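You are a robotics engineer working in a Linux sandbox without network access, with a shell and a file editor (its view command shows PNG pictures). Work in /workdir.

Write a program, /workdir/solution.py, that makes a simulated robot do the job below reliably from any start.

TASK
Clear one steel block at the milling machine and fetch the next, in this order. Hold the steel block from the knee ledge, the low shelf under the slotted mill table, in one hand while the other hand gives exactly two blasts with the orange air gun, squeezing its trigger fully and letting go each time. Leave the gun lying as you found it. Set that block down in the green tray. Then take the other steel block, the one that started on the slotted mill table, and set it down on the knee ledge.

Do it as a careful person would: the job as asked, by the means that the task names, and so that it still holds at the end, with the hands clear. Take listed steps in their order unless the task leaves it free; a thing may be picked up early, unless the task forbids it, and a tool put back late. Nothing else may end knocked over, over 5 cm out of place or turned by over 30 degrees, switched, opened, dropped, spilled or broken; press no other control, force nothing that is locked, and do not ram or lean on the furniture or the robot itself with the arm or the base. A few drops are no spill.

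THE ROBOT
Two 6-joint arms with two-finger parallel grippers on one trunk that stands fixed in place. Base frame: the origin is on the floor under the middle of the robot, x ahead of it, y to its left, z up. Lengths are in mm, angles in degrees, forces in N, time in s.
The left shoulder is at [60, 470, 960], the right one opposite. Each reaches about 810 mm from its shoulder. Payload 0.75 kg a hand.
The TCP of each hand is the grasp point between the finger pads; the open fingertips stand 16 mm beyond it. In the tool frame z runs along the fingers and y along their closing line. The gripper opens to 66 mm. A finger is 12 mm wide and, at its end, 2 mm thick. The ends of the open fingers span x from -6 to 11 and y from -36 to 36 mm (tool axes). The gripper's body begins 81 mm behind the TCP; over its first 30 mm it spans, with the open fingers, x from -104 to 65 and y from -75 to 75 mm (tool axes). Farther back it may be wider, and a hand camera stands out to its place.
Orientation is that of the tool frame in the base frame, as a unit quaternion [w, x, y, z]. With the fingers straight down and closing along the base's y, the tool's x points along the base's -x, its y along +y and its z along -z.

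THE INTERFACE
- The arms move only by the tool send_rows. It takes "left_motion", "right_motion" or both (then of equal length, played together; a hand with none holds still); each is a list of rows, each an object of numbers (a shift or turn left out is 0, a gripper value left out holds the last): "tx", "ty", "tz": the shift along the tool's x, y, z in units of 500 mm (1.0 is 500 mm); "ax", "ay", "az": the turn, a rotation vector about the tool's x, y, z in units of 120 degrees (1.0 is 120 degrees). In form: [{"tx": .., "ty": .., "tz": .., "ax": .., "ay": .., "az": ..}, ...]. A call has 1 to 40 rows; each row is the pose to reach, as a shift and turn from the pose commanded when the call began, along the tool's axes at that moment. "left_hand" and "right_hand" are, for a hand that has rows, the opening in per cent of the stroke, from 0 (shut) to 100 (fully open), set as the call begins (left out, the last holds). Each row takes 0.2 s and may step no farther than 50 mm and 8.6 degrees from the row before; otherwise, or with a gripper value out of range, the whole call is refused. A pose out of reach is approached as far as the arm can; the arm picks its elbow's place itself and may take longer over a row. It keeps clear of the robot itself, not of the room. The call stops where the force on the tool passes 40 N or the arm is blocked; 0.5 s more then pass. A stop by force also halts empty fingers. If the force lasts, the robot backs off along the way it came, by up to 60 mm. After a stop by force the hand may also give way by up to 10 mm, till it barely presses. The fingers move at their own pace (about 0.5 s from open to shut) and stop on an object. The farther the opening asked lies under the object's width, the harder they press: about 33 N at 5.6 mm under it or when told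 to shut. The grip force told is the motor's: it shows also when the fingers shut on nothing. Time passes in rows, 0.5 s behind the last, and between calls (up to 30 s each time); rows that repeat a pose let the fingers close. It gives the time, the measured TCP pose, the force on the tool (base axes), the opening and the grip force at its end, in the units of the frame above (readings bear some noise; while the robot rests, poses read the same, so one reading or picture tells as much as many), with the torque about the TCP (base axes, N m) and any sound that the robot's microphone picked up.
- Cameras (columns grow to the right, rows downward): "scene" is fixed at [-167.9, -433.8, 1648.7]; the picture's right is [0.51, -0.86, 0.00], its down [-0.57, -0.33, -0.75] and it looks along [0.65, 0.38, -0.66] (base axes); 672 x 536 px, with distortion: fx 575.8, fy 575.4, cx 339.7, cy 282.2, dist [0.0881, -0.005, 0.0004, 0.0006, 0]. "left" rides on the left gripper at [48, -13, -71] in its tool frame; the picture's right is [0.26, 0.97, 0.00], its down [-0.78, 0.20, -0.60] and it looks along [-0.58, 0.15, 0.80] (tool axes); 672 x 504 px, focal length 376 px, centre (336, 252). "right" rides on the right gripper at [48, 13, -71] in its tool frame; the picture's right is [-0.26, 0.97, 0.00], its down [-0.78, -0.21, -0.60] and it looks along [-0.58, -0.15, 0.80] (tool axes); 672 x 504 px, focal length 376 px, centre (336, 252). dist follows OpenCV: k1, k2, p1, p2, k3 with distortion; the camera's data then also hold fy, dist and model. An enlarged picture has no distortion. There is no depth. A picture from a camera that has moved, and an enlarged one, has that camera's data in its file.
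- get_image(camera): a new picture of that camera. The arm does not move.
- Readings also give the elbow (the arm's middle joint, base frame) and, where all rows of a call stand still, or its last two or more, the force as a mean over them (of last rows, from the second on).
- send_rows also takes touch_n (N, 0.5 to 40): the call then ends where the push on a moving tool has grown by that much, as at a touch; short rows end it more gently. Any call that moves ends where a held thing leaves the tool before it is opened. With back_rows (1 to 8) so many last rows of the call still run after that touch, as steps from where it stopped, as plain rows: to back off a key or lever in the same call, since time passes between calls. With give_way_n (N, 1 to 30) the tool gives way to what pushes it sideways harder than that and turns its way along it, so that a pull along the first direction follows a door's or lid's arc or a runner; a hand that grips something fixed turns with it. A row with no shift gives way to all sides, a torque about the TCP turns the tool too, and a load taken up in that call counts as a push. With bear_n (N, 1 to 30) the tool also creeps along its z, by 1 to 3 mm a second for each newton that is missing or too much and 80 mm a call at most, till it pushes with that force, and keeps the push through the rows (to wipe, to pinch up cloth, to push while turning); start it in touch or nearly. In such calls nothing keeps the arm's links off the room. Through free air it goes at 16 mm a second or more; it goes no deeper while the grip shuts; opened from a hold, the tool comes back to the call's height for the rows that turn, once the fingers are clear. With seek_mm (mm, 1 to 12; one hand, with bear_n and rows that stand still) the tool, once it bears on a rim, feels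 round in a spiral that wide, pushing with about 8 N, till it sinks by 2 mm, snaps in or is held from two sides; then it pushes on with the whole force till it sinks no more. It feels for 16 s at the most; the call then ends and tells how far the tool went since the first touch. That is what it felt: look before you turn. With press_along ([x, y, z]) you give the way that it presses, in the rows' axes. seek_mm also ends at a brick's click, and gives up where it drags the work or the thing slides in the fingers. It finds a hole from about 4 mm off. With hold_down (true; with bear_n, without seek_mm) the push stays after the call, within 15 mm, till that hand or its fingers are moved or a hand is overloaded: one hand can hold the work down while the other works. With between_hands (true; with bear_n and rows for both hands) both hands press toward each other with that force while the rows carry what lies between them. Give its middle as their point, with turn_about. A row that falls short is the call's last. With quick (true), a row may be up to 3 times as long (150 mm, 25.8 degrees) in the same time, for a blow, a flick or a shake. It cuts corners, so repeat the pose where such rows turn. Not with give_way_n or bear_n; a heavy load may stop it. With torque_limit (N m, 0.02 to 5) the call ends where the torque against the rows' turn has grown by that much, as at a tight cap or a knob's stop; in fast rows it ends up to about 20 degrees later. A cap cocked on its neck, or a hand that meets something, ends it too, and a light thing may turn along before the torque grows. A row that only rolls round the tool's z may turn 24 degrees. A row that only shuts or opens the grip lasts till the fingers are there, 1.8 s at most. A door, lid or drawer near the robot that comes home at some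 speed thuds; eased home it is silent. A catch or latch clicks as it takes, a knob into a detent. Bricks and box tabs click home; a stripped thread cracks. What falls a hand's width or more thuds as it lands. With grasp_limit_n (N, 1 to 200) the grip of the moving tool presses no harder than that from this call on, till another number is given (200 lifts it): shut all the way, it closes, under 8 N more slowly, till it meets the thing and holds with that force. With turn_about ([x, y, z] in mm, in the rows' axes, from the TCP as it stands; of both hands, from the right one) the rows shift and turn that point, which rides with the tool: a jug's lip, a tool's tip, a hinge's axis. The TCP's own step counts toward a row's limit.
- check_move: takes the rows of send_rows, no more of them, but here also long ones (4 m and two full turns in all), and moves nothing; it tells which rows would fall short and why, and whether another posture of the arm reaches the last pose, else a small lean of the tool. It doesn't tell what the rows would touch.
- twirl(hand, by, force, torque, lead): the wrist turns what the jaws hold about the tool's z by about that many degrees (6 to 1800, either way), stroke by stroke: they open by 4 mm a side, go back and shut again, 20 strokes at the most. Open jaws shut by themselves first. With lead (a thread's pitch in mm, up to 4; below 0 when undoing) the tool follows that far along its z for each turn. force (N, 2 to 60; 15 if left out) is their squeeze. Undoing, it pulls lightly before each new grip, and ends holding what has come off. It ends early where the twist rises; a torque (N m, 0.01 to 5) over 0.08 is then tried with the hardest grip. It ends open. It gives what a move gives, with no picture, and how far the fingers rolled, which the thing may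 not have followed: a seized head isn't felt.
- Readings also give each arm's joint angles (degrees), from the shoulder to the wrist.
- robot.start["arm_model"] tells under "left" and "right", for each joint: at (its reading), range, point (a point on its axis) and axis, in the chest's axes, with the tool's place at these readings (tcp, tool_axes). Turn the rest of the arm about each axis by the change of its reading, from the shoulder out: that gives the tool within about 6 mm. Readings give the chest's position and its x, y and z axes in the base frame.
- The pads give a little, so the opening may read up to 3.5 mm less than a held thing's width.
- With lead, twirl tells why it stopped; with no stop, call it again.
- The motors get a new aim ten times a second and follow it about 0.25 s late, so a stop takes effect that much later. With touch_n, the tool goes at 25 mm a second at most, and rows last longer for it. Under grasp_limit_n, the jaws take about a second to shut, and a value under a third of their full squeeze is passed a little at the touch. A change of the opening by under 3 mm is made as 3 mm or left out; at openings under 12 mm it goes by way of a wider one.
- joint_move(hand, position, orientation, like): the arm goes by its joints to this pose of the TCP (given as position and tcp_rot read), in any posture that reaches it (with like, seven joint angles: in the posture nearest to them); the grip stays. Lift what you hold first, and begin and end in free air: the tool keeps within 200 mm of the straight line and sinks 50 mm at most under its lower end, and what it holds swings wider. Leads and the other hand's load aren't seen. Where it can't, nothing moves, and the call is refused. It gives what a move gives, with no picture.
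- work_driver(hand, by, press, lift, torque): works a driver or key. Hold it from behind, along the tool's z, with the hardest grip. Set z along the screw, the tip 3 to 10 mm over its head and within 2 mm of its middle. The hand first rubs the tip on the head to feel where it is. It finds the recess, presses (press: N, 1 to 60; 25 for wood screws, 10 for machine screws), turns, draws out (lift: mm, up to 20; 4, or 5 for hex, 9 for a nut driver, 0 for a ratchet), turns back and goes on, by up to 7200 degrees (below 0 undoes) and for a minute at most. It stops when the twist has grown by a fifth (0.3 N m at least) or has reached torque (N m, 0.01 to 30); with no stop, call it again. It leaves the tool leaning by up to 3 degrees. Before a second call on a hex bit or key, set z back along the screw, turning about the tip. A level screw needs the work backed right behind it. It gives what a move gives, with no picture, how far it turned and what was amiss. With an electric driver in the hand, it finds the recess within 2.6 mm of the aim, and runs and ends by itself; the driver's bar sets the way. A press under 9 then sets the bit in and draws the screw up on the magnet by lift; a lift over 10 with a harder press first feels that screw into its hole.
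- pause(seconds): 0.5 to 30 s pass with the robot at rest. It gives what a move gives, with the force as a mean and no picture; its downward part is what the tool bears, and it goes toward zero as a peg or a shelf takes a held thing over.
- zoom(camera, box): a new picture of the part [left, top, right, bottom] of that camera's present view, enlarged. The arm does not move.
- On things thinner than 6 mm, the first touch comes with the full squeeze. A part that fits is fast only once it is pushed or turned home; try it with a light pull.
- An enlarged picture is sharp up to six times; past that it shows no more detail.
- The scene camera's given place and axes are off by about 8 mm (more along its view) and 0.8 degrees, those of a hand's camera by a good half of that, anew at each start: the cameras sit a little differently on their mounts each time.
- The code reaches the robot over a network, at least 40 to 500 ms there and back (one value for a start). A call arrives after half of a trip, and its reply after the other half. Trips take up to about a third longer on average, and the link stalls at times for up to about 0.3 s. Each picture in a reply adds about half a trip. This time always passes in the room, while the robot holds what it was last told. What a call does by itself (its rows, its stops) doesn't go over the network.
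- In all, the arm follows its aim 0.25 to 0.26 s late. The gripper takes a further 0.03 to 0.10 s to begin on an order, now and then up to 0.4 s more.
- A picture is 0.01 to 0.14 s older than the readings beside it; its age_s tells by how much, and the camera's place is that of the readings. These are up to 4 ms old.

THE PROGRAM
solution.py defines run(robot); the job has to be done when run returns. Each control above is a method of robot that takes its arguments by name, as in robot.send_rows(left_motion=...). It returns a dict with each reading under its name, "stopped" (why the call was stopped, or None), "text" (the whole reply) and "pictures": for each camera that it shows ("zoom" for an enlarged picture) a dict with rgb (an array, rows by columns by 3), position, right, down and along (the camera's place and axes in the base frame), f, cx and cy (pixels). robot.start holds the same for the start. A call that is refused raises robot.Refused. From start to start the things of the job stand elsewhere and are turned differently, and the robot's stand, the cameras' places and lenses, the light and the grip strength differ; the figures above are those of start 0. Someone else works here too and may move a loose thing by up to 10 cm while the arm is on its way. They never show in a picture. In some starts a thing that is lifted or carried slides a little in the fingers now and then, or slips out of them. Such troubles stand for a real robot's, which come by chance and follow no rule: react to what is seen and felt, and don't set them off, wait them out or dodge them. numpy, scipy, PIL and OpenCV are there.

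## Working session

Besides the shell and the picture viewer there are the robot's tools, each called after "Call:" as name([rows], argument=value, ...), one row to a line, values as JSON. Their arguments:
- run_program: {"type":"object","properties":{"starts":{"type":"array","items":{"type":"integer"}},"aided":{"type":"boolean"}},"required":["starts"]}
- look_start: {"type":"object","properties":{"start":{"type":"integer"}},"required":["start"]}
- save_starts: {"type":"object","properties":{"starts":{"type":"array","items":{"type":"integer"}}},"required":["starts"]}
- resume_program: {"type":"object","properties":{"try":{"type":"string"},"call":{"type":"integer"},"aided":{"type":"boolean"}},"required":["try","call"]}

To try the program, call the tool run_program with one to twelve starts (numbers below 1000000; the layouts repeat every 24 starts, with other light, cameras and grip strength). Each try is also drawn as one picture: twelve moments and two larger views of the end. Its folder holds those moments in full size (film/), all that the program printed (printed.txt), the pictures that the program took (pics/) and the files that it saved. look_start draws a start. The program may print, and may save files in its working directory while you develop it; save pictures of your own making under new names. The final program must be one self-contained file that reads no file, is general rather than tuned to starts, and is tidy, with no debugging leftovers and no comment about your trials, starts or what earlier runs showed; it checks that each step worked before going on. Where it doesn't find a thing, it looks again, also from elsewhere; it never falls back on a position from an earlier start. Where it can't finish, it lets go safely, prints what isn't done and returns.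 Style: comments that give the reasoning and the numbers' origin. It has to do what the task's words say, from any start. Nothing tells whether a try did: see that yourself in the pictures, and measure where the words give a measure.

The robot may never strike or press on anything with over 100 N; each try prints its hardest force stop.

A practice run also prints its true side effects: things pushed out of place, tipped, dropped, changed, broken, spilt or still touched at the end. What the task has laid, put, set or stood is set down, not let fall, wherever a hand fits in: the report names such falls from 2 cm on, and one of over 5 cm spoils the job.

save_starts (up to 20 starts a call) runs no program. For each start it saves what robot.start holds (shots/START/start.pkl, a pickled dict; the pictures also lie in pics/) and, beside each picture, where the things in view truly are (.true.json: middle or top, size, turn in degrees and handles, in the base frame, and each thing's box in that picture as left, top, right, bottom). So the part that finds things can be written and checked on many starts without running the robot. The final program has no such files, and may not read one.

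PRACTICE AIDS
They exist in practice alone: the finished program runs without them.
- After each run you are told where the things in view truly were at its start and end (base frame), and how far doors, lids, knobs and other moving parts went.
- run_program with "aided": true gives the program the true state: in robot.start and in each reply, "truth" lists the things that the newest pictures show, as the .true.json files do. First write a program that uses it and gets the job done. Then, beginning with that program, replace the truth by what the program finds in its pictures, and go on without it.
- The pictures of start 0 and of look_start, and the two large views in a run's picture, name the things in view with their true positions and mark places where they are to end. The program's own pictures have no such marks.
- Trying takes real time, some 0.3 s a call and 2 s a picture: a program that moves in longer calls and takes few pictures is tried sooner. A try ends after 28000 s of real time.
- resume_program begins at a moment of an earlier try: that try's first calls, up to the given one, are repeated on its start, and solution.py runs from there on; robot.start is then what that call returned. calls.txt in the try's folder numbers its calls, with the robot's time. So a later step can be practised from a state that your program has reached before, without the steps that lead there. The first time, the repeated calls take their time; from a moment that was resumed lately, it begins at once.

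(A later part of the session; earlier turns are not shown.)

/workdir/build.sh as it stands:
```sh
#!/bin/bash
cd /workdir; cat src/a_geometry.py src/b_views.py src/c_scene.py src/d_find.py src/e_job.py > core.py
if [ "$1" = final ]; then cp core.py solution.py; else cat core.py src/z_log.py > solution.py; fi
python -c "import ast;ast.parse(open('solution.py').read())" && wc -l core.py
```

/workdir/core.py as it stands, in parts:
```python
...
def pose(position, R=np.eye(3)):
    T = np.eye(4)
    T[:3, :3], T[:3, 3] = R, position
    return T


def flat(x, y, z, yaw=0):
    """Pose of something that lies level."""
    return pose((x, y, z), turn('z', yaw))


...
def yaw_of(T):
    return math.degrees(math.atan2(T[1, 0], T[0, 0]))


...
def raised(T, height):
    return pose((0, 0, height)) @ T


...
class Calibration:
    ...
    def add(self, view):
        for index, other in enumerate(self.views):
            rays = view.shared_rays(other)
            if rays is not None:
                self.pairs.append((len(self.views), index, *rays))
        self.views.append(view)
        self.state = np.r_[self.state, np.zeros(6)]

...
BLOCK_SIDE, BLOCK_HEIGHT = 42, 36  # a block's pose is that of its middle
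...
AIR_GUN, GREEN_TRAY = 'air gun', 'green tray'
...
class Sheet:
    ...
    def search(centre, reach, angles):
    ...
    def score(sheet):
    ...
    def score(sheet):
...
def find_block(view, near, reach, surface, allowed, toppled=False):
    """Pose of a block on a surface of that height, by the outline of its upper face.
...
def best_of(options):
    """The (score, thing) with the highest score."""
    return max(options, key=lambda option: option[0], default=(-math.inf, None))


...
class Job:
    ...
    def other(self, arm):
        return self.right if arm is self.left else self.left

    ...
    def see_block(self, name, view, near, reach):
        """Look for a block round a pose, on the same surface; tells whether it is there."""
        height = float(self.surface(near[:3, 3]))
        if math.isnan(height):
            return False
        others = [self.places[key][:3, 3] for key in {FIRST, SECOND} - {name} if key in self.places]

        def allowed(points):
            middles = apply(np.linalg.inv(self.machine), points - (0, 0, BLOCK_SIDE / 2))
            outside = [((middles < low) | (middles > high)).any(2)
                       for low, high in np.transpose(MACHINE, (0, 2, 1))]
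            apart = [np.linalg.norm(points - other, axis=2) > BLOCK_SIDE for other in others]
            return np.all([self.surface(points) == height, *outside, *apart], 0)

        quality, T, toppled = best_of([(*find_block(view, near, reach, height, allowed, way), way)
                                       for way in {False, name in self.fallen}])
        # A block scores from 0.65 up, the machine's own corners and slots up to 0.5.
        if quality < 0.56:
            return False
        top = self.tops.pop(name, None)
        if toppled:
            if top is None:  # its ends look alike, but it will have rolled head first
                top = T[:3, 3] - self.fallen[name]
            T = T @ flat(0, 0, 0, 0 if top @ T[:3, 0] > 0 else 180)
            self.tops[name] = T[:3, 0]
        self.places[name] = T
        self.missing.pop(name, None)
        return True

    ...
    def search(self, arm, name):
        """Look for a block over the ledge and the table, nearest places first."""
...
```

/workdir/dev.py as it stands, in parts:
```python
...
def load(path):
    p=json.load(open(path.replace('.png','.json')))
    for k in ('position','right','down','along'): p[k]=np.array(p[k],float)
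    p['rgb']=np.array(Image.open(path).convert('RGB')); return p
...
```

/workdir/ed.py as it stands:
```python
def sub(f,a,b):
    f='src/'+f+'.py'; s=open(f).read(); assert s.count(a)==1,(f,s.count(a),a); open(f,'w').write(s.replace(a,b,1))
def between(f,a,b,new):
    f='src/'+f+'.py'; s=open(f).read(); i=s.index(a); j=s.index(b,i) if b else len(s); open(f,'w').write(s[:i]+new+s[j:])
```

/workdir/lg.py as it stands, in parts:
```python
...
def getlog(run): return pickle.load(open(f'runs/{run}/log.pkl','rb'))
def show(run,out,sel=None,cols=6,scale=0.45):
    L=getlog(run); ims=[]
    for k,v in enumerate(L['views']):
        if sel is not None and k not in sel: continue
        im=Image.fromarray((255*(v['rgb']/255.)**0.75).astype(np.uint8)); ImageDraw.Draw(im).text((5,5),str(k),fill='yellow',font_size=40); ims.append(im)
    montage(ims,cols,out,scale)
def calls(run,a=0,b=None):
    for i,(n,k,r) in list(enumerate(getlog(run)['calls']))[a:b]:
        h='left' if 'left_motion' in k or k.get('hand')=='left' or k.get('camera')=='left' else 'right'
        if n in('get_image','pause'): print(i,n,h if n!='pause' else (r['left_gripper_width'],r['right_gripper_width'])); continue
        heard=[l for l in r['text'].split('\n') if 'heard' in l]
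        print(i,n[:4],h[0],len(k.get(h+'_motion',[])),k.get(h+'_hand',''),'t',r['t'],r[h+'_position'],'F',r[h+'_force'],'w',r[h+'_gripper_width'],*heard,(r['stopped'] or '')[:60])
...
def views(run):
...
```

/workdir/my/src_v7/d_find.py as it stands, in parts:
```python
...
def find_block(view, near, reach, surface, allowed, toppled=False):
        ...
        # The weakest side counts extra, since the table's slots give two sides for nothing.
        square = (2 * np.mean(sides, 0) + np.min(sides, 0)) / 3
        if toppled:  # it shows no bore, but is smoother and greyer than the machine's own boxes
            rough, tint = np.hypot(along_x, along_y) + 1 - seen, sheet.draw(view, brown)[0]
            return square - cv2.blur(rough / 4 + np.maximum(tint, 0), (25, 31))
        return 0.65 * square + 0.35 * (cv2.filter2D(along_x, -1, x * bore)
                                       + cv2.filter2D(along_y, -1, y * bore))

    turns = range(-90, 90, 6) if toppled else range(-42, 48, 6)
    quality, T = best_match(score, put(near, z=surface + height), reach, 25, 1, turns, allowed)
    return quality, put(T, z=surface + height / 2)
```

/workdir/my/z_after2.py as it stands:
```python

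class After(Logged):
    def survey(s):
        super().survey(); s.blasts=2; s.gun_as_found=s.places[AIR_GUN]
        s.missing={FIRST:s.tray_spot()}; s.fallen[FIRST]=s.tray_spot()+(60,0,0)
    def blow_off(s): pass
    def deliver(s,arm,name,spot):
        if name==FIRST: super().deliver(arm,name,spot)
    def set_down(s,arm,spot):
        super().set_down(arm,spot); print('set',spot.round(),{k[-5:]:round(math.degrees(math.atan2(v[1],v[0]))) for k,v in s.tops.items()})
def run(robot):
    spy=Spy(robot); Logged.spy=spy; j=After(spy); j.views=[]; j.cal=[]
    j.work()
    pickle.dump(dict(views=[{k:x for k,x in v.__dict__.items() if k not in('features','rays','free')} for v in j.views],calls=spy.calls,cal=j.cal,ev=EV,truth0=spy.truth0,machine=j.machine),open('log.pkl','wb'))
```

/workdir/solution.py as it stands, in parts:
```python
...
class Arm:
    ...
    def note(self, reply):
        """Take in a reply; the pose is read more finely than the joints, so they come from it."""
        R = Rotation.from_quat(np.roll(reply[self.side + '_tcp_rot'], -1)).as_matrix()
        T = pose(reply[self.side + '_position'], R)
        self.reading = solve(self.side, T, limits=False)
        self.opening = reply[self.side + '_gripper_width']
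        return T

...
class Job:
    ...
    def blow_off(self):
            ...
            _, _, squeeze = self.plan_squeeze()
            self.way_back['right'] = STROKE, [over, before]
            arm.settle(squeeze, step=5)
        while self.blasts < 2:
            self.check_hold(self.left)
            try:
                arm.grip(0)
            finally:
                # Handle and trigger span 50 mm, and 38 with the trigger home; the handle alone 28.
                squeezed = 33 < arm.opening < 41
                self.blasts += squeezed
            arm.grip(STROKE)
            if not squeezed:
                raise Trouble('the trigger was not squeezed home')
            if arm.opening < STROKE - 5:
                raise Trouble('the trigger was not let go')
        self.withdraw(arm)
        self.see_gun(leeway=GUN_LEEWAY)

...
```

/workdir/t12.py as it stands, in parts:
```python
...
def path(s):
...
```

View /workdir/runs/031_start417/film.png

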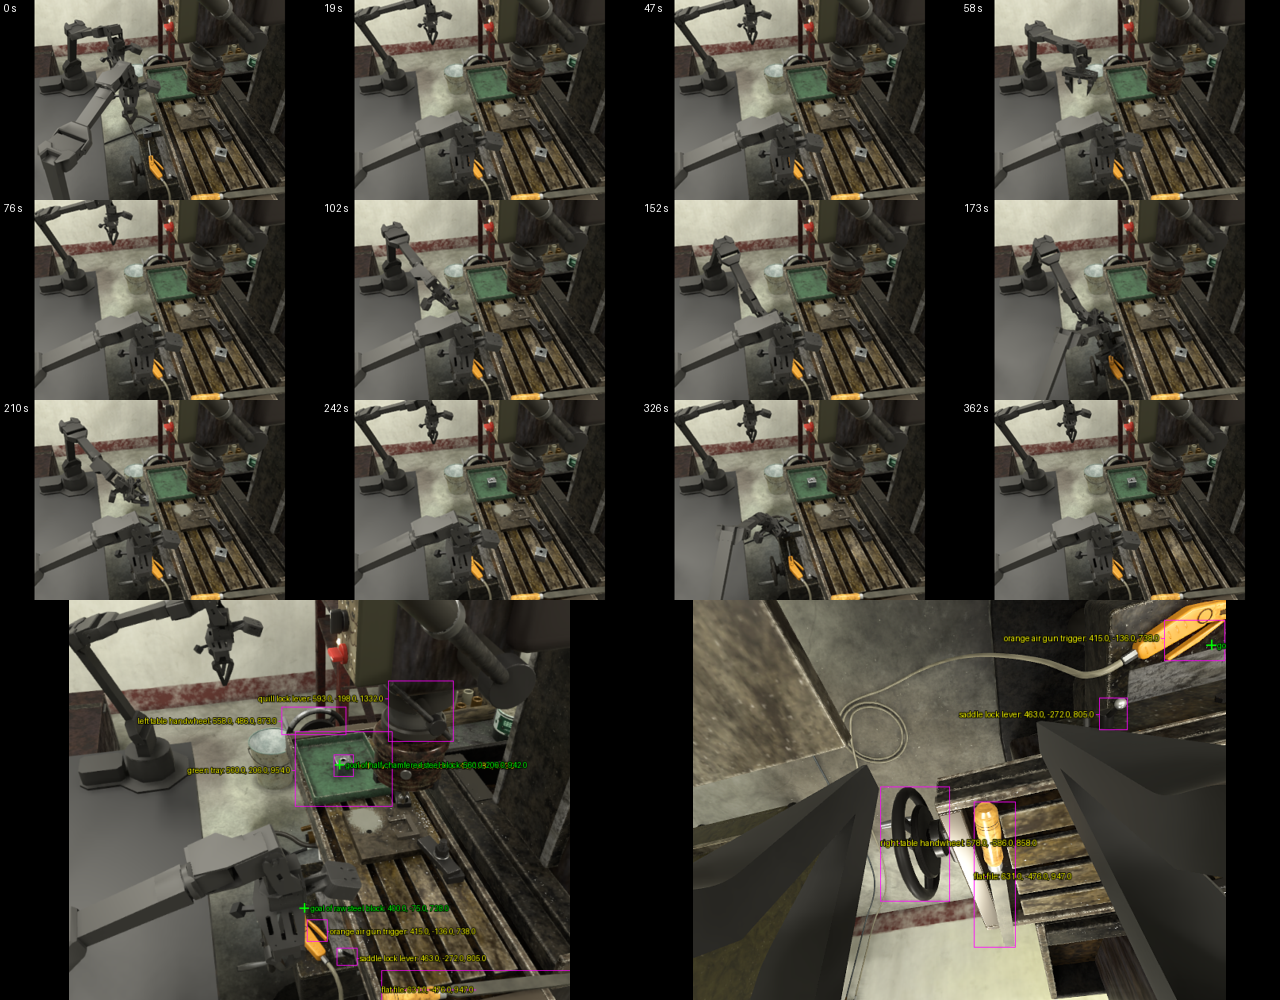

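View /workdir/runs/031_start417/pics/141_right.png

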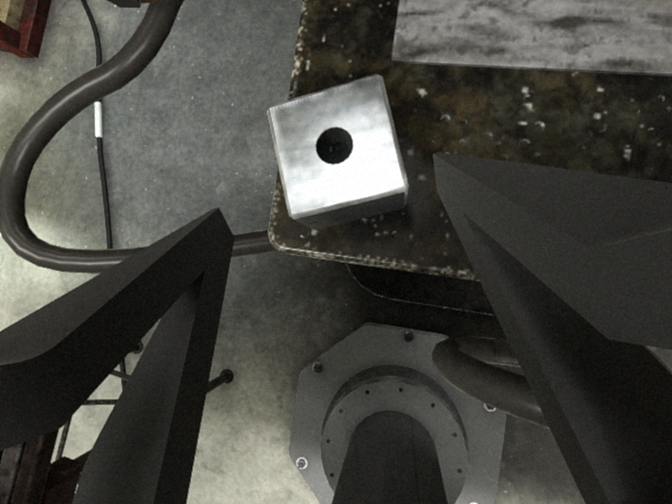

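```bash
cd /workdir; cat t11.py | head -60; cat sim4.py | head -80; python - <<'E'
import json,glob
f=sorted(glob.glob('shots/0/pics/*scene.true.json'))
print(f)
for t in json.load(open(f[0])) if f else []:
    if 'ledge' in str(t)[:80] or 'tray' in str(t)[:80]: print(t)
E
```

```text
from lg import *
from multiprocessing import Pool
src=open('src/d_find.py').read()
src=src[src.index('def find_block'):].replace('def find_block','def find_t').replace("rough / 2","rough * K")
exec(src)
def job(run):
    L=getlog(run); j=Job.__new__(Job); j.machine=L['machine']; j.places={GREEN_TRAY:j.machine@flat(210,280,940)}; return j
def one(a):
    global K
    run,i,near,h,reach=a; j=job(run); v=views(run)[i]; out=[]
    for K in (0.5,0.25):
        q,T=find_t(v,near,reach,h,lambda p:j.surface(p)==h,True); out.append(f"{q:.2f}")
    return f"{run[-2:]}/{i} {' '.join(out)}@"+','.join(map(str,apply(np.linalg.inv(j.machine),T[:3,3])[:2].round().astype(int)))
jobs=[('029_start403',i,flat(383,14,749) if i<14 else flat(393,56,749),728,15) for i in range(12,19)]
jobs+=[('029_start403',i,T,h,15) for i,T,h in ((22,flat(546,211,0),944),(23,flat(626,-372,0),940),(21,flat(626,-372,0),940),(24,flat(384,54,0),728),(27,flat(384,54,0),728))]
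for run in ('025_start16','025_start1'):
    L=getlog(run); V={v['call']:i for i,v in enumerate(L['views'])}; seen={}
    for n,c,name,q,T,_ in L['ev']:
        if n=='find_block' and c>=133 and q<0.6: seen[c]=(q,T)
    for c,(q,T) in sorted(seen.items())[:16]: jobs.append((run,V[c],T,round(T[2,3]-21),150))
print(*Pool(2).map(one,jobs),sep='; ')
exec(open('sim.py').read().split("if __name__")[0])
lying=lambda T:abs(T[2,2])<0.5
def rest_yaw(T): return math.degrees(math.atan2(T[1,2],T[0,2])) if lying(T) else yaw_of(T)
def find_block(view,near,reach,surface,allowed,toppled=False):
    for n in (FIRST,SECOND):
        B=view.W[n]
        if lying(B)!=toppled: continue
        h=21 if toppled else 18; T=flat(*B[:2,3],surface+h,rest_yaw(B)); P=apply(T,[(x,y,h) for x in (-18,0,18) for y in (-21,0,21)]); m=180 if toppled else 90
        if np.linalg.norm((T-near)[:2,3])<reach and abs(B[2,3]-h-surface)<5 and sum(map(view.sees,P))>=7 and allowed(T[None,None,:3,3]+[0,0,18])[0,0]:
            return 0.8,flat(*T[:3,3],yaw_of(near)+(yaw_of(T)-yaw_of(near)+m/2)%m-m/2)
    return 0.3,near
def grip(s,opening):
    W=s.robot.W; s.opening=opening
    if opening==0:
        for n in (FIRST,SECOND):
            if np.linalg.norm(W[n][:3,3]-s.tool[:3,3])<26:
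                s.opening=42; W[n]=pose(W[n][:3,3],turn('z',(hd(s.tool)-rest_yaw(W[n])+45)%90-45)@W[n][:3,:3]); s.true=(n,np.linalg.inv(s.tool)@W[n]); s.robot.log.append(f"{s.side[0]}{hd(s.tool)}/{round(math.degrees(math.acos(-s.tool[2,2])))}{'F' if s.tool[2,0]*s.tool[2,2]<0 else 'N'}")
    elif s.true:
        B=W[s.true[0]]; s.robot.log[-1]+=f">{hd(s.tool)}@{B[2,3]:.0f}:"+(f"top{rest_yaw(B):.0f}" if lying(B) else f"up{B[2,2]:.0f}"); s.true=None
Arm_.grip=grip
class S4(Sim):
    def survey(s):
        super().survey(); W=s.robot.W; n=s.robot.which; s.blasts=2; s.gun_as_found=W[AIR_GUN]
        s.missing[n]=s.fallen[n]=W[n][:3,3]-30*W[n][:3,2]
    def blow_off(s): pass
    def deliver(s,arm,name,spot):
        if name==s.robot.which: super().deliver(arm,name,spot)
def case(c):
    k,which,x,y,top=c; W=truth(k); n=FIRST if which=='A' else SECOND
    if which=='B': W[FIRST]=W['M']@flat(210,280,962)
    z=(728 if x<97 else 944 if y>150 else 940)+21
    W[n]=W['M']@pose((x,y,z),turn('z',top)@turn('y',90))
    if x<97: W[AIR_GUN]=pose((0,min(0,y-136),0))@W[AIR_GUN]
    r=Robot(); r.W=W; r.rows=r.looks=0; r.least=(99,); r.check=False; r.set={}; r.grasps={}; r.log=[]; r.which=n; j=r.job=S4(r); o=io.StringIO(); t=time.time()
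    with contextlib.redirect_stdout(o): j.work()
    L=o.getvalue().strip().split('\n')
    return f"{c} {L[-1][:8]} n{len(L)} cpu {time.time()-t:.0f} {' '.join(r.log)} {set(l[:38] for l in L[:-1] if 'no clear grasp' not in l) or ''}"
if __name__=='__main__':
    from multiprocessing import Pool
    for l in Pool(2).imap(case,eval(sys.argv[1])): print(l,flush=True)
['shots/0/pics/000_scene.true.json']
```

```bash
cd /workdir; python - <<'E'
import json
d=json.load(open('shots/0/pics/000_scene.true.json'))
L=d if isinstance(d,list) else d.get('things',d)
for t in L:
    s=json.dumps(t)
    if 'ledge' in s or 'tray' in s: print(s[:300])
E
OMP_NUM_THREADS=1 python - <<'E'
from lg import *
show('030_start403','my/v030.png',sel=[21,23,25,26,28,30,32,34,36,38,40,42],cols=4,scale=0.45)
L=getlog('030_start403')
for i,v in enumerate(L['views']):
    if i>=12: print(i,v['call'],v['side'],round(math.degrees(math.acos(-v['camera'][2,2]))),end='; ')
E
```

```text
{"name": "green tray", "top": [560.0, 206.0, 942.0], "size": [240.0, 180.0], "yaw": -91.0}
{"name": "mill knee ledge", "top": [400.0, -75.0, 728.0], "size": [320.0, 90.0], "yaw": -90.0}
{"name": "green tray", "centre": [560.0, 206.0, 954.0], "size": [260.0, 200.0, 28.0], "yaw": -90.0, "tilt": 0, "foot_top_z": [940.0, 968.0], "box": [165, 188, 327, 286]}
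12 35 left 11; 13 39 left 63; 14 41 left 11; 15 54 left 61; 16 56 left 11; 17 69 left 61; 18 71 left 11; 19 74 left 10; 20 83 left 8; 21 95 left 9; 22 100 left 18; 23 102 left 12; 24 105 left 18; 25 107 left 11; 26 109 left 12; 27 114 left 69; 28 116 left 12; 29 119 left 12; 30 121 left 11; 31 124 left 68; 32 126 left 11; 33 129 left 68; 34 131 left 11; 35 135 left 10; 36 146 left 14; 37 148 left 17; 38 150 left 11; 39 153 left 17; 
```

View /workdir/my/v030.png

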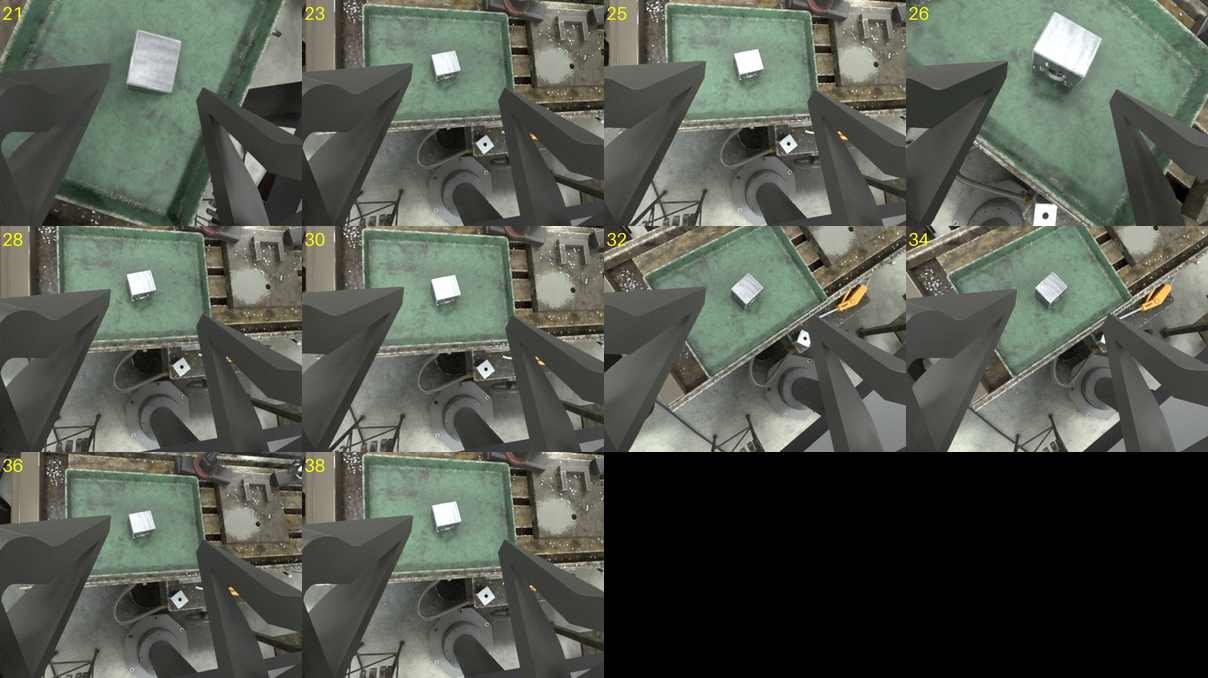

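```bash
cd /workdir; cat > t14.py <<'E'
from lg import *
src=open('src/d_find.py').read()
src=src[src.index('def find_block'):].replace('def find_block','def find_t').replace("range(-90, 90, 6) if toppled","TURNS if toppled")
exec(src)
run='030_start403'; V=views(run); L=getlog(run)
j=Job.__new__(Job); j.machine=L['machine']; j.places={GREEN_TRAY:flat(545,210,940)}
for i in (13,15,17,19,21,22,24,26,27,29,31,33,35,37,39):
    near=flat(545.5,210.6,965,70) if i<20 else flat(544.3,207.3,965,12)
    out=[]
    TURNS=range(-12,18,6)
    for dh in (-6,-3,0,3,6):
        q,T=find_t(V[i],near,15,944+dh,None,True); out.append(f"{q:.2f} {(T-near)[:2,3].round().astype(int)} {yaw_of(T)-yaw_of(near):.0f}")
    print(i,round(math.degrees(math.acos(-V[i].camera[2,2]))),' | '.join(out))
E
OMP_NUM_THREADS=1 python t14.py
```

```text
13 63 0.69 [ 3 -2] 0 | 0.62 [ 0 -1] 0 | 0.54 [-4 -1] 3 | 0.40 [-8  0] 8 | 0.30 [-10  -2] 0
15 61 0.68 [ 3 -2] 0 | 0.62 [-1 -2] 3 | 0.52 [-5 -1] 3 | 0.35 [-9  0] -12 | 0.36 [-9  2] 0
17 61 0.67 [ 3 -2] 0 | 0.61 [-1 -2] 3 | 0.51 [-5 -1] 3 | 0.34 [-9  0] 8 | 0.35 [-9  3] -2
19 10 0.76 [ 2 -2] 0 | 0.72 [ 3 -1] 0 | 0.61 [ 2 -1] 0 | 0.46 [1 0] -7 | 0.42 [-1  4] -2
21 9 0.74 [ 2 -2] 0 | 0.70 [3 0] 0 | 0.62 [3 1] 0 | 0.51 [3 3] 2 | 0.46 [1 4] 0
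22 18 0.73 [ 2 -2] 0 | 0.68 [ 0 -1] 0 | 0.53 [-2 -1] -2 | 0.42 [-4 -1] 11 | 0.37 [-7 -1] 12
24 18 0.72 [ 2 -2] 0 | 0.67 [ 0 -1] 0 | 0.55 [-3  0] 4 | 0.49 [-7  1] 2 | 0.47 [-10   2] 3
26 12 0.78 [ 2 -2] 0 | 0.70 [ 0 -2] 0 | 0.54 [-2 -2] 0 | 0.45 [-4 -2] -9 | 0.40 [-6 -6] 2
27 69 0.45 [ 3 -4] 0 | 0.47 [1 2] 0 | 0.43 [-2  7] 2 | 0.37 [-5 11] 3 | 0.31 [-2  9] -5
29 12 0.76 [ 2 -2] 0 | 0.69 [ 0 -2] 0 | 0.54 [-2 -2] 0 | 0.41 [-3 -3] -10 | 0.39 [-7 -7] 0
31 68 0.75 [ 3 -1] 0 | 0.69 [-2 -1] 2 | 0.49 [-6 -2] -8 | 0.41 [-12   2] 0 | 0.37 [-17   1] -5
33 68 0.73 [3 0] 0 | 0.66 [-2 -2] 0 | 0.48 [-6 -4] 9 | 0.42 [-11  -2] -2 | 0.39 [-15  -4] -6
35 10 0.80 [ 2 -2] 0 | 0.74 [ 1 -1] 0 | 0.64 [-1 -1] 0 | 0.51 [-2 -1] -9 | 0.44 [-4 -1] -10
37 17 0.72 [ 2 -1] 0 | 0.64 [-1 -1] -2 | 0.55 [-3 -1] -2 | 0.40 [-4  0] 9 | 0.36 [-8  0] 12
39 17 0.71 [ 2 -1] -2 | 0.67 [-1  0] -2 | 0.56 [-3  1] 4 | 0.49 [-6  3] -5 | 0.49 [-10   3] -2
```

```bash
cd /workdir; cat > t15.py <<'E'
from lg import *
from multiprocessing import Pool
import glob,os
def one(run):
    L=getlog(run); V={v.call:v for v in views(run)}; out=[]; seen=set()
    for n,c,name,q,T,_ in L['ev']:
        if n!='find_block' or q<0.56 or c in seen: continue
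        seen.add(c); v=V[c]; d=np.linalg.norm(v.camera[:3,3]-T[:3,3])
        if d>170 or round(T[2,3]) not in (746,958,962): continue
        h=T[2,3]-18; dhs=np.arange(-10,11,2.)
        r=[find_block(v,T,20,h+dh,None) for dh in dhs]; s=np.array([a for a,_ in r]); k=s.argmax()
        out.append(f"{v.side[0]}{round(h)}/{round(math.degrees(math.acos(-v.camera[2,2])))}:{q:.2f}>{s[k]:.2f}@{dhs[k]:+.0f}({np.linalg.norm((r[k][1]-T)[:2,3]):.0f})")
    return run[-3:]+' '+' '.join(out)
runs=sorted(os.path.basename(p) for p in glob.glob('runs/026_*')+glob.glob('runs/031_*'))
for l in Pool(2).imap(one,runs): print(l,flush=True)
E
OMP_NUM_THREADS=1 timeout 570 python t15.py
```

```text
multiprocessing.pool.RemoteTraceback: 
"""
Traceback (most recent call last):
  File "/workdir/t15.py", line 5, in one
    L=getlog(run); V={v.call:v for v in views(run)}; out=[]; seen=set()
  File "/workdir/lg.py", line 4, in getlog
    def getlog(run): return pickle.load(open(f'runs/{run}/log.pkl','rb'))
                                        ~~~~^^^^^^^^^^^^^^^^^^^^^^^^^^^^
FileNotFoundError: [Errno 2] No such file or directory: 'runs/026_start400/log.pkl'
"""

The above exception was the direct cause of the following exception:

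Traceback (most recent call last):
  File "/workdir/t15.py", line 15, in <module>
    for l in Pool(2).imap(one,runs): print(l,flush=True)
             ~~~~~~~~~~~~^^^^^^^^^^
FileNotFoundError: [Errno 2] No such file or directory: 'runs/026_start400/log.pkl'
```

```bash
cd /workdir; ls runs/*/log.pkl | cut -d/ -f2 | tr '\n' ' '; sed -i "s#runs=sorted.*#runs=sorted(p.split('/')[1] for p in glob.glob('runs/031_*/log.pkl')+glob.glob('runs/02[0-2]_*/log.pkl'))#" t15.py; OMP_NUM_THREADS=1 timeout 570 python t15.py
```

```text
004_start22 005_start0 005_start15 006_start15 007_start0 008_start1 008_start16 008_start23 008_start4 009_start1 009_start16 009_start23 009_start4 010_start101 010_start102 010_start103 010_start106 010_start107 010_start108 010_start119 010_start121 011_start102 011_start103 011_start108 011_start119 016_start120 016_start122 016_start124 016_start127 016_start131 016_start137 016_start138 016_start143 017_start200 017_start201 017_start202 017_start203 017_start204 017_start205 017_start206 017_start207 017_start208 017_start209 017_start210 017_start211 018_start108 021_start23 021_start306 021_start4 025_start1 025_start12 025_start16 028_start403 029_start403 030_start403 031_start412 031_start413 031_start414 031_start415 031_start416 031_start417 031_start418 031_start419 031_start420 031_start421 031_start422 031_start423 t23 l728/13:0.70>0.70@+0(1) l944/13:0.84>0.84@+0(1) r940/9:0.89>0.90@-2(1) r728/10:0.88>0.89@-2(1)
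306 l728/12:0.85>0.84@+0(0) l944/13:0.85>0.85@+0(0) r940/11:0.86>0.87@+0(1) r728/13:0.77>0.78@+4(3)
rt4 l728/18:0.75>0.79@-6(6) l944/19:0.79>0.80@+0(1) r940/13:0.86>0.86@+0(0)
412 l728/18:0.76>0.77@-6(5) l944/19:0.82>0.81@-2(2) r940/9:0.89>0.89@+0(1) r728/10:0.87>0.88@-4(2)
413 l728/13:0.82>0.83@+0(1) l944/14:0.83>0.85@-2(1) r940/9:0.89>0.90@-4(1) r728/10:0.87>0.88@-6(2)
414 l728/9:0.88>0.89@-2(1) l944/10:0.86>0.87@-2(0) r940/9:0.88>0.88@+0(1) r728/11:0.87>0.87@-2(1)
415 l728/9:0.89>0.89@-2(0) l944/10:0.86>0.87@-4(1) r940/80:0.75>0.79@-2(4) r940/13:0.85>0.88@-4(1) r728/14:0.82>0.83@-4(2)
416 l728/9:0.82>0.83@+2(1) l944/10:0.86>0.87@-4(2) r940/9:0.87>0.88@-2(0) r728/10:0.89>0.90@-4(1)
417 l728/12:0.85>0.87@-4(2) l944/13:0.77>0.84@-6(3) r940/9:0.67>0.87@-8(3) r728/10:0.82>0.88@-6(3)
418 l728/17:0.69>0.70@+0(1) l944/18:0.78>0.79@+2(2) r940/10:0.87>0.87@-2(1) r728/10:0.85>0.86@-2(1)
419 l728/10:0.89>0.89@-2(2) l944/9:0.86>0.88@-4(1) r940/9:0.87>0.89@-2(1) r728/9:0.87>0.88@-4(2)
420 l728/10:0.89>0.90@-2(1) l944/10:0.83>0.87@-4(1) r940/9:0.88>0.88@-2(0) r728/11:0.81>0.82@-2(1)
421 l728/9:0.80>0.80@+0(1) l944/10:0.87>0.87@-2(1) r940/8:0.88>0.89@+0(0) r728/10:0.87>0.88@-2(1)
422 l728/12:0.87>0.88@+2(1) l944/13:0.84>0.84@+2(0) r940/9:0.86>0.87@+2(0) r728/9:0.88>0.88@+0(0)
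423 l728/9:0.86>0.86@-4(2) l944/10:0.82>0.88@-4(2) r940/10:0.88>0.88@-2(1) r728/10:0.86>0.88@-4(2)
```

```bash
cd /workdir; python - <<'E'
from ed import *
sub('e_job','''        quality, T, toppled = best_of([(*find_block(view, near, reach, height, allowed, way), way)
                                       for way in {False, name in self.fallen}])
''','''        # The calibration may be some 6 mm off in height. From close by that makes a block look a
        # twentieth larger or smaller, so those heights are tried too, at a loss of score.
        errors, fits = (0, -6, 6) if reach < BLOCK_SIDE else (0,), []
        for toppled, error in itertools.product({False, name in self.fallen}, errors):
            quality, T = find_block(view, near, reach, height + error, allowed, toppled)
            fits.append((quality - abs(error) / 100, raised(T, -error), toppled))
        quality, T, toppled = best_of(fits)
''')
E
./build.sh; cat > t16.py <<'E'
from lg import *
from multiprocessing import Pool
import glob
# false alarms: close looks aimed beside the true block, and at bare places
def one(run):
    L=getlog(run); V={v.call:v for v in views(run)}; out=[]; seen=set(); rng=np.random.default_rng(1)
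    for n,c,name,q,T,_ in L['ev']:
        if n!='find_block' or q<0.56 or c in seen: continue
        seen.add(c); v=V[c]; d=np.linalg.norm(v.camera[:3,3]-T[:3,3])
        if d>170 or round(T[2,3]) not in (746,958,962): continue
        h=T[2,3]-18; a=b=0
        for r in (22,30,45,60):
            t=rng.uniform(0,6.28); near=pose((r*math.cos(t),r*math.sin(t),0))@T
            f=[find_block(v,near,15,h+e,None) for e in (0,-6,6)]
            f=[(q-p,U) if np.linalg.norm((U-T)[:2,3])>6 else (0,U) for (q,U),p in zip(f,(0,.06,.06))]
            a=max(a,f[0][0]); b=max(b,f[1][0],f[2][0])
        out.append(f"{a:.2f}/{b:.2f}")
    return run[-3:]+' '+' '.join(out)
for l in Pool(2).imap(one,sorted(p.split('/')[1] for p in glob.glob('runs/031_*/log.pkl'))): print(l,flush=True)
E
OMP_NUM_THREADS=1 timeout 570 python t16.py; cat core.py src/z_log.py my/z_after2.py > solution.py
```

```text
1379 core.py
412 0.35/0.34 0.30/0.24 0.35/0.29 0.40/0.36
413 0.38/0.35 0.31/0.28 0.38/0.38 0.43/0.36
414 0.32/0.24 0.29/0.23 0.35/0.29 0.36/0.33
415 0.38/0.33 0.36/0.30 0.35/0.57 0.31/0.28 0.28/0.28
416 0.36/0.30 0.32/0.28 0.37/0.31 0.36/0.31
417 0.36/0.33 0.33/0.27 0.35/0.29 0.35/0.32
418 0.41/0.32 0.29/0.24 0.30/0.27 0.37/0.31
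419 0.36/0.33 0.30/0.25 0.32/0.31 0.38/0.32
420 0.42/0.38 0.30/0.28 0.32/0.36 0.39/0.32
421 0.32/0.27 0.30/0.27 0.35/0.30 0.44/0.38
422 0.38/0.29 0.34/0.30 0.35/0.33 0.41/0.36
423 0.34/0.30 0.33/0.27 0.38/0.27 0.38/0.34
```

Call:
resume_program(try="026_start403", call=182)

```text
start 403: the program ran to its end; ended at 900 s after 117 calls; force stops 0; side effects: none; picture: runs/032_start403/film.png
truly, at the start (base frame, mm): half-chamfered steel block middle [419.0, 64.0, 747.0], turned 6.0 degrees; orange air gun trigger middle [417.0, -134.0, 738.0], turned to -0.0 degrees (shut 0.0, open 14.0); green tray top [560.0, 205.0, 942.0], turned -91.0 degrees; raw steel block middle [633.0, -377.0, 958.0], turned -99.0 degrees; mill knee ledge top [400.0, -75.0, 728.0], turned -90.0 degrees; green tray middle [560.0, 205.0, 954.0], turned -90.0 degrees; table lock lever middle [470.0, 65.0, 815.0], turned to 0.0 degrees (shut 0.0, open 70.0); spindle middle [625.0, -70.0, 1168.0], turned to 0.0 degrees (shut 0.0, open 360.0); saddle lock lever middle [463.0, -272.0, 805.0], turned to 0.0 degrees (shut 0.0, open 70.0); mill table middle [599.0, -46.0, 911.0], slid to 0.0 (shut -60.0, open 60.0); quill middle [625.0, -70.0, 1292.0], slid to -0.0 (shut 0.0, open 60.0); air blow gun middle [402.0, -101.0, 739.0], turned -94.0 degrees; flat file middle [631.0, -476.0, 947.0], turned -94.0 degrees
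truly, at the end (base frame, mm): half-chamfered steel block middle [555.0, 201.0, 962.0], turned 30.0 degrees; orange air gun trigger middle [425.0, -163.0, 738.0], turned to -0.0 degrees (shut 0.0, open 14.0); green tray top [560.0, 205.0, 942.0], turned -91.0 degrees; raw steel block middle [389.0, 67.0, 746.0], turned -59.0 degrees; mill knee ledge top [400.0, -75.0, 728.0], turned -90.0 degrees; flat file middle [631.0, -476.0, 947.0], turned -94.0 degrees; left table handwheel middle [558.0, 485.0, 873.0], turned to 0.0 degrees (shut 0.0, open 360.0); green tray middle [560.0, 205.0, 954.0], turned -90.0 degrees; saddle lock lever middle [463.0, -272.0, 805.0], turned to 0.0 degrees (shut 0.0, open 70.0); right table handwheel middle [578.0, -586.0, 858.0], turned to 0.0 degrees (shut 0.0, open 360.0)
truly, parts that move: orange air gun trigger turns from 0 (shut) to 14 (open) degrees: -0 at the start, -0 to -0 on the way, -0 at the end; table lock lever turns from 0 (shut) to 70 (open) degrees: 0 at the start, 0 to 0 on the way, 0 at the end; spindle turns from 0 (shut) to 360 (open) degrees: 0 at the start, 0 to 0 on the way, 0 at the end; saddle lock lever turns from 0 (shut) to 70 (open) degrees: 0 at the start, 0 to 0 on the way, 0 at the end; mill table slides from -60 (shut) to 60 (open) mm: 0 at the start, 0 to 0 on the way, 0 at the end; quill slides from 0 (shut) to 60 (open) mm: -0 at the start, -0 to -0 on the way, -0 at the end; left table handwheel turns from 0 (shut) to 360 (open) degrees: 0 at the start, 0 to 0 on the way, 0 at the end; right table handwheel turns from 0 (shut) to 360 (open) degrees: 0 at the start, 0 to 0 on the way, 0 at the end
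the left hand has no clear grasp for the block from the ledge
set [546. 206. 962.] {'ledge': -161}
the left arm stopped in row 7 (left hand): the held thing left the tool; the commanded pose is now the measured one
the block from the ledge is not in the left hand
set [546. 206. 962.] {}
Done.
```

```bash
cd /workdir; OMP_NUM_THREADS=1 python -c "
from lg import *
L=getlog('032_start403')
best={}
for n,c,name,q,T,_ in L['ev']:
    if n=='find_block' and q>best.get(c,(0,))[0]: best[c]=(q,T)
for c,(q,T) in best.items(): print(c,round(q,2),T[:3,3].round(),round(yaw_of(T)))
calls('032_start403',58,100)
" | cut -c1-170
```

```text
35 0.71 [547. 212. 965.] 70
39 0.69 [548. 209. 959.] -110
60 0.48 [546. 206. 959.] -161
63 0.78 [545. 205. 965.] 20
66 0.74 [547. 203. 959.] -161
80 0.83 [523. 195. 965.] 27
82 0.81 [526. 195. 959.] -153
105 0.49 [549. 204. 956.] -60
107 0.85 [546. 204. 962.] 30
58 send l 1  t 718.5 [543.6, 226.3, 1033.0] F [5.5, -1.9, 3.3] w 56.0 
59 get_image left
60 send l 15  t 724.8 [498.3, 305.2, 1035.6] F [16.2, -3.5, 3.1] w 56.0 
61 send l 30  t 731.6 [458.4, 227.9, 1161.4] F [5.0, -2.9, -1.6] w 56.0 
62 get_image left
63 send l 1 84.84848484848484 t 736.3 [458.0, 227.6, 1163.6] F [4.6, -3.1, -0.6] w 56.0 
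64 send l 16  t 755.5 [495.7, 184.6, 999.1] F [-3.6, 6.5, 1.0] w 56.0 
65 get_image left
66 send l 3  t 759.2 [512.5, 189.9, 999.3] F [-11.5, 10.0, -1.1] w 56.0 
67 send l 1  t 760.2 [512.4, 189.8, 996.5] F [2.6, -2.6, 5.7] w 56.0 
68 send l 5  t 762.0 [539.4, 201.0, 972.2] F [-12.3, 8.7, -0.7] w 56.0 
69 send l 1 0.0 t 763.7 [541.1, 200.1, 972.7] F [-9.1, 8.1, -0.8] w 41.8 
70 pause (41.8, 65.9)
71 send l 3  t 766.3 [541.5, 199.5, 982.3] F [1.7, 0.4, -13.2] w 41.8 
72 send l 2  t 767.5 [541.8, 200.0, 996.3] F [8.1, -8.3, -9.4] w 41.8 
73 pause (41.8, 65.9)
74 send l 24  t 775.0 [528.8, 203.1, 1018.9] F [-0.5, 1.1, 0.9] w 0.0 stopped in row 7 (left hand): the held thing left the tool; 
75 pause (0.0, 65.9)
76 pause (0.0, 65.9)
77 send l 1 84.84848484848484 t 778.8 [529.0, 203.3, 1018.9] F [3.0, -1.5, 2.6] w 55.4 
78 send l 28  t 785.3 [433.1, 212.0, 1178.6] F [10.8, -10.9, 8.4] w 55.4 
79 get_image left
80 send l 10  t 812.9 [484.6, 172.5, 1005.5] F [-10.3, 13.8, -4.1] w 55.4 
81 get_image left
82 send l 2  t 816.6 [494.9, 176.4, 1000.3] F [0.5, -3.3, 5.4] w 55.4 
83 send l 6  t 818.6 [520.2, 190.4, 971.9] F [1.2, -3.3, 5.8] w 55.4 
84 send l 1 0.0 t 819.7 [520.5, 190.4, 971.6] F [2.8, -7.1, 8.4] w 41.8 
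85 pause (41.8, 65.9)
86 send l 3  t 822.4 [518.9, 190.5, 981.6] F [2.1, -1.1, -13.9] w 41.8 
87 send l 2  t 823.5 [519.5, 188.3, 993.8] F [3.4, -1.1, -13.5] w 41.8 
88 pause (41.8, 65.9)
89 send l 7  t 830.8 [492.2, 188.0, 1026.5] F [15.3, -15.2, -4.3] w 41.8 
90 send l 27  t 836.9 [550.9, 217.0, 1001.9] F [20.5, -6.3, -4.8] w 41.8 
91 get_image left
92 send l 1  t 838.5 [550.3, 216.7, 997.8] F [3.1, 1.0, 0.8] w 41.6 
93 send l 1  t 839.4 [551.5, 218.1, 994.4] F [-4.2, 0.1, -0.5] w 41.8 
94 send l 1  t 840.4 [551.5, 216.1, 988.6] F [2.0, 0.6, 2.1] w 41.8 
95 send l 1  t 841.4 [551.6, 216.7, 984.4] F [2.8, 0.2, 2.5] w 41.8 
96 send l 1  t 842.3 [552.5, 217.2, 981.0] F [0.6, 0.3, 3.1] w 41.8 
97 send l 1  t 843.3 [552.6, 216.7, 979.2] F [8.8, -0.3, 4.7] w 41.9 
98 send l 1  t 844.3 [552.8, 217.0, 978.7] F [6.3, -1.4, 10.0] w 41.8 
99 send l 1  t 845.3 [552.7, 217.7, 979.1] F [-13.3, 1.6, -5.2] w 41.8 
```

```bash
cd /workdir; OMP_NUM_THREADS=1 python - <<'E'
from lg import *
import glob,re
for p in sorted(glob.glob('runs/031_*/log.pkl')):
    L=pickle.load(open(p,'rb')); out=[]
    for i,(n,k,r) in enumerate(L['calls']):
        s=[l for l in r['text'].split('\n') if re.search('heard|sound|hiss',l)]
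        if s: out.append(f"{i}:{s[0][:50]} w{r.get('right_gripper_width')}/{r.get('left_gripper_width')}")
    print(p[14:17],out)
E
```

```text
412 ['55:heard: click w36.8/41.6', '58:heard: click w36.8/41.6']
413 ['56:heard: click w37.1/41.9', '59:heard: click w37.4/41.9']
414 ['55:heard: click w36.9/41.8', '58:heard: click w37.2/41.8']
415 ['60:heard: click w36.7/42.2', '63:heard: click w37.1/42.2']
416 ['62:heard: click w36.8/42.0', '65:heard: click w37.2/42.0']
417 ['56:heard: click w36.5/41.8', '59:heard: click w36.7/41.8']
418 ['59:heard: click w37.1/41.8', '62:heard: click w37.4/41.8']
419 ['54:heard: click w37.0/41.8', '57:heard: click w37.2/41.8']
420 ['55:heard: click w37.2/42.0', '58:heard: click w37.2/42.0']
421 ['59:heard: click w36.7/41.8', '62:heard: click w37.1/41.8']
422 ['57:heard: click w37.7/41.8', '60:heard: click w38.3/41.8']
423 ['56:heard: click w36.7/42.0', '59:heard: click w37.0/42.0']
```

```bash
cd /workdir; ./build.sh final; cp -r src my/src_v8; cp solution.py my/solution_v8.py; awk 'length>100' solution.py | wc -l; grep -n -i -E "trial|start [0-9]|earlier|run [0-9]|debug|todo|pickle|open\(" solution.py; python -m pyflakes solution.py 2>&1 | head; grep -c '#' solution.py
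```

```text
1379 core.py
0
python3.13: No module named pyflakes
146
```

```bash
cd /workdir; OMP_NUM_THREADS=1 python - <<'E'
from lg import *
import glob,re,collections
A=[];other=collections.Counter()
for p in sorted(glob.glob('runs/*/log.pkl')):
    try: L=pickle.load(open(p,'rb'))
    except Exception: continue
    if 'calls' not in L: continue
    for i,c in enumerate(L['calls']):
        if len(c)!=3: continue
        n,k,r=c
        s=[l for l in r.get('text','').split('\n') if 'heard' in l]
        if n=='send_rows' and k.get('right_hand')==0 and r['right_position'][2]<800 and r['left_gripper_width']<45:
            A.append((r['right_gripper_width'],bool(s),r['right_finger_force'],p[5:17]))
        elif s: other[s[0][:60]]+=1
print(len(A),'no click:',[a for a in A if not a[1]])
w=np.array([a[0] for a in A if a[1]]); print(np.percentile(w,[0,5,50,95,100])); print(sorted(A)[-6:]); print(other)
print([ (k,v) for k,v in L['calls'][5][2].items() if k not in('text',)][:30] and list(L['calls'][5][2].keys()))
L=getlog('031_start412'); print(L['calls'][55][2].get('heard'),L['calls'][55][2].get('sound'),list(L['calls'][55][2].keys()))
E
```

```text
Traceback (most recent call last):
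  File "<stdin>", line 7, in <module>
ValueError: The truth value of an array with more than one element is ambiguous. Use a.any() or a.all()
```

```bash
cd /workdir; OMP_NUM_THREADS=1 python - <<'E'
from lg import *
import glob,re,collections
A=[];other=collections.Counter()
for p in sorted(glob.glob('runs/*/log.pkl')):
    L=pickle.load(open(p,'rb'))
    if not isinstance(L,dict) or 'calls' not in L: continue
    for i,c in enumerate(L['calls']):
        if len(c)!=3: continue
        n,k,r=c
        s=[l for l in r.get('text','').split('\n') if 'heard' in l]
        if n=='send_rows' and k.get('right_hand')==0 and r['right_position'][2]<800 and r['left_gripper_width']<45:
            A.append((r['right_gripper_width'],bool(s),r['right_finger_force'],p[5:17]))
        elif s: other[s[0][:60]]+=1
print(len(A),'no click:',[a for a in A if not a[1]])
w=np.array([a[0] for a in A if a[1]]); print(np.percentile(w,[0,5,50,95,100])); print(sorted(A)[-6:]); print(other)
L=getlog('031_start412'); print(L['calls'][55][2].get('heard'),L['calls'][55][2].get('sound'),list(L['calls'][55][2].keys()))
E
```

```text
110 no click: []
[36.1 36.5 37.1 37.7 38.3]
[(37.7, True, 32.9, '007_start0/l'), (37.8, True, 32.1, '016_start143'), (38.0, True, 20.5, '021_start4/l'), (38.0, True, 32.9, '021_start23/'), (38.3, True, 28.5, '031_start422'), (38.3, True, 32.5, '007_start0/l')]
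Counter({'heard: thud': 10})
click None ['stopped', 'text', 't', 'left_position', 'left_tcp_rot', 'left_force', 'left_mean force', 'left_wrist_torque', 'left_gripper_width', 'left_finger_force', 'left_joint angles', 'left_elbow', 'right_position', 'right_tcp_rot', 'right_force', 'right_mean force', 'right_wrist_torque', 'right_gripper_width', 'right_finger_force', 'right_joint angles', 'right_elbow', "right joints allow a turn about the tool's z of", 'chest position', 'chest axes', 'heard']
```

```bash
cd /workdir; python - <<'E'
from ed import *
sub('a_geometry','''        self.opening = reply[self.side + '_gripper_width']
''','''        self.opening, self.heard = reply[self.side + '_gripper_width'], reply.get('heard') or ''
''')
sub('e_job','''                # Handle and trigger span 50 mm, and 38 with the trigger home; the handle alone 28.
                squeezed = 33 < arm.opening < 41
''','''                # The trigger clicks as it comes home. With the handle it then spans 37 mm instead
                # of 50; the handle alone is 28 mm wide.
                squeezed = 'click' in arm.heard or 33 < arm.opening < 39
''')
E
./build.sh final; awk 'length>100' solution.py | wc -l; python - <<'E'
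import ast
src=open('/workdir/solution.py').read(); t=ast.parse(src)
import re,collections
names=[n.name for n in ast.walk(t) if isinstance(n,(ast.FunctionDef,ast.ClassDef))]+[x.id for n in t.body if isinstance(n,ast.Assign) for tt in n.targets for x in ast.walk(tt) if isinstance(x,ast.Name)]
print('unused:',[n for n in names if len(re.findall(r'\b'+n+r'\b',src))<2])
E
cp -r src/* my/src_v8/; cp solution.py my/solution_v8.py
```

```text
1380 core.py
0
unused: ['__call__']
```

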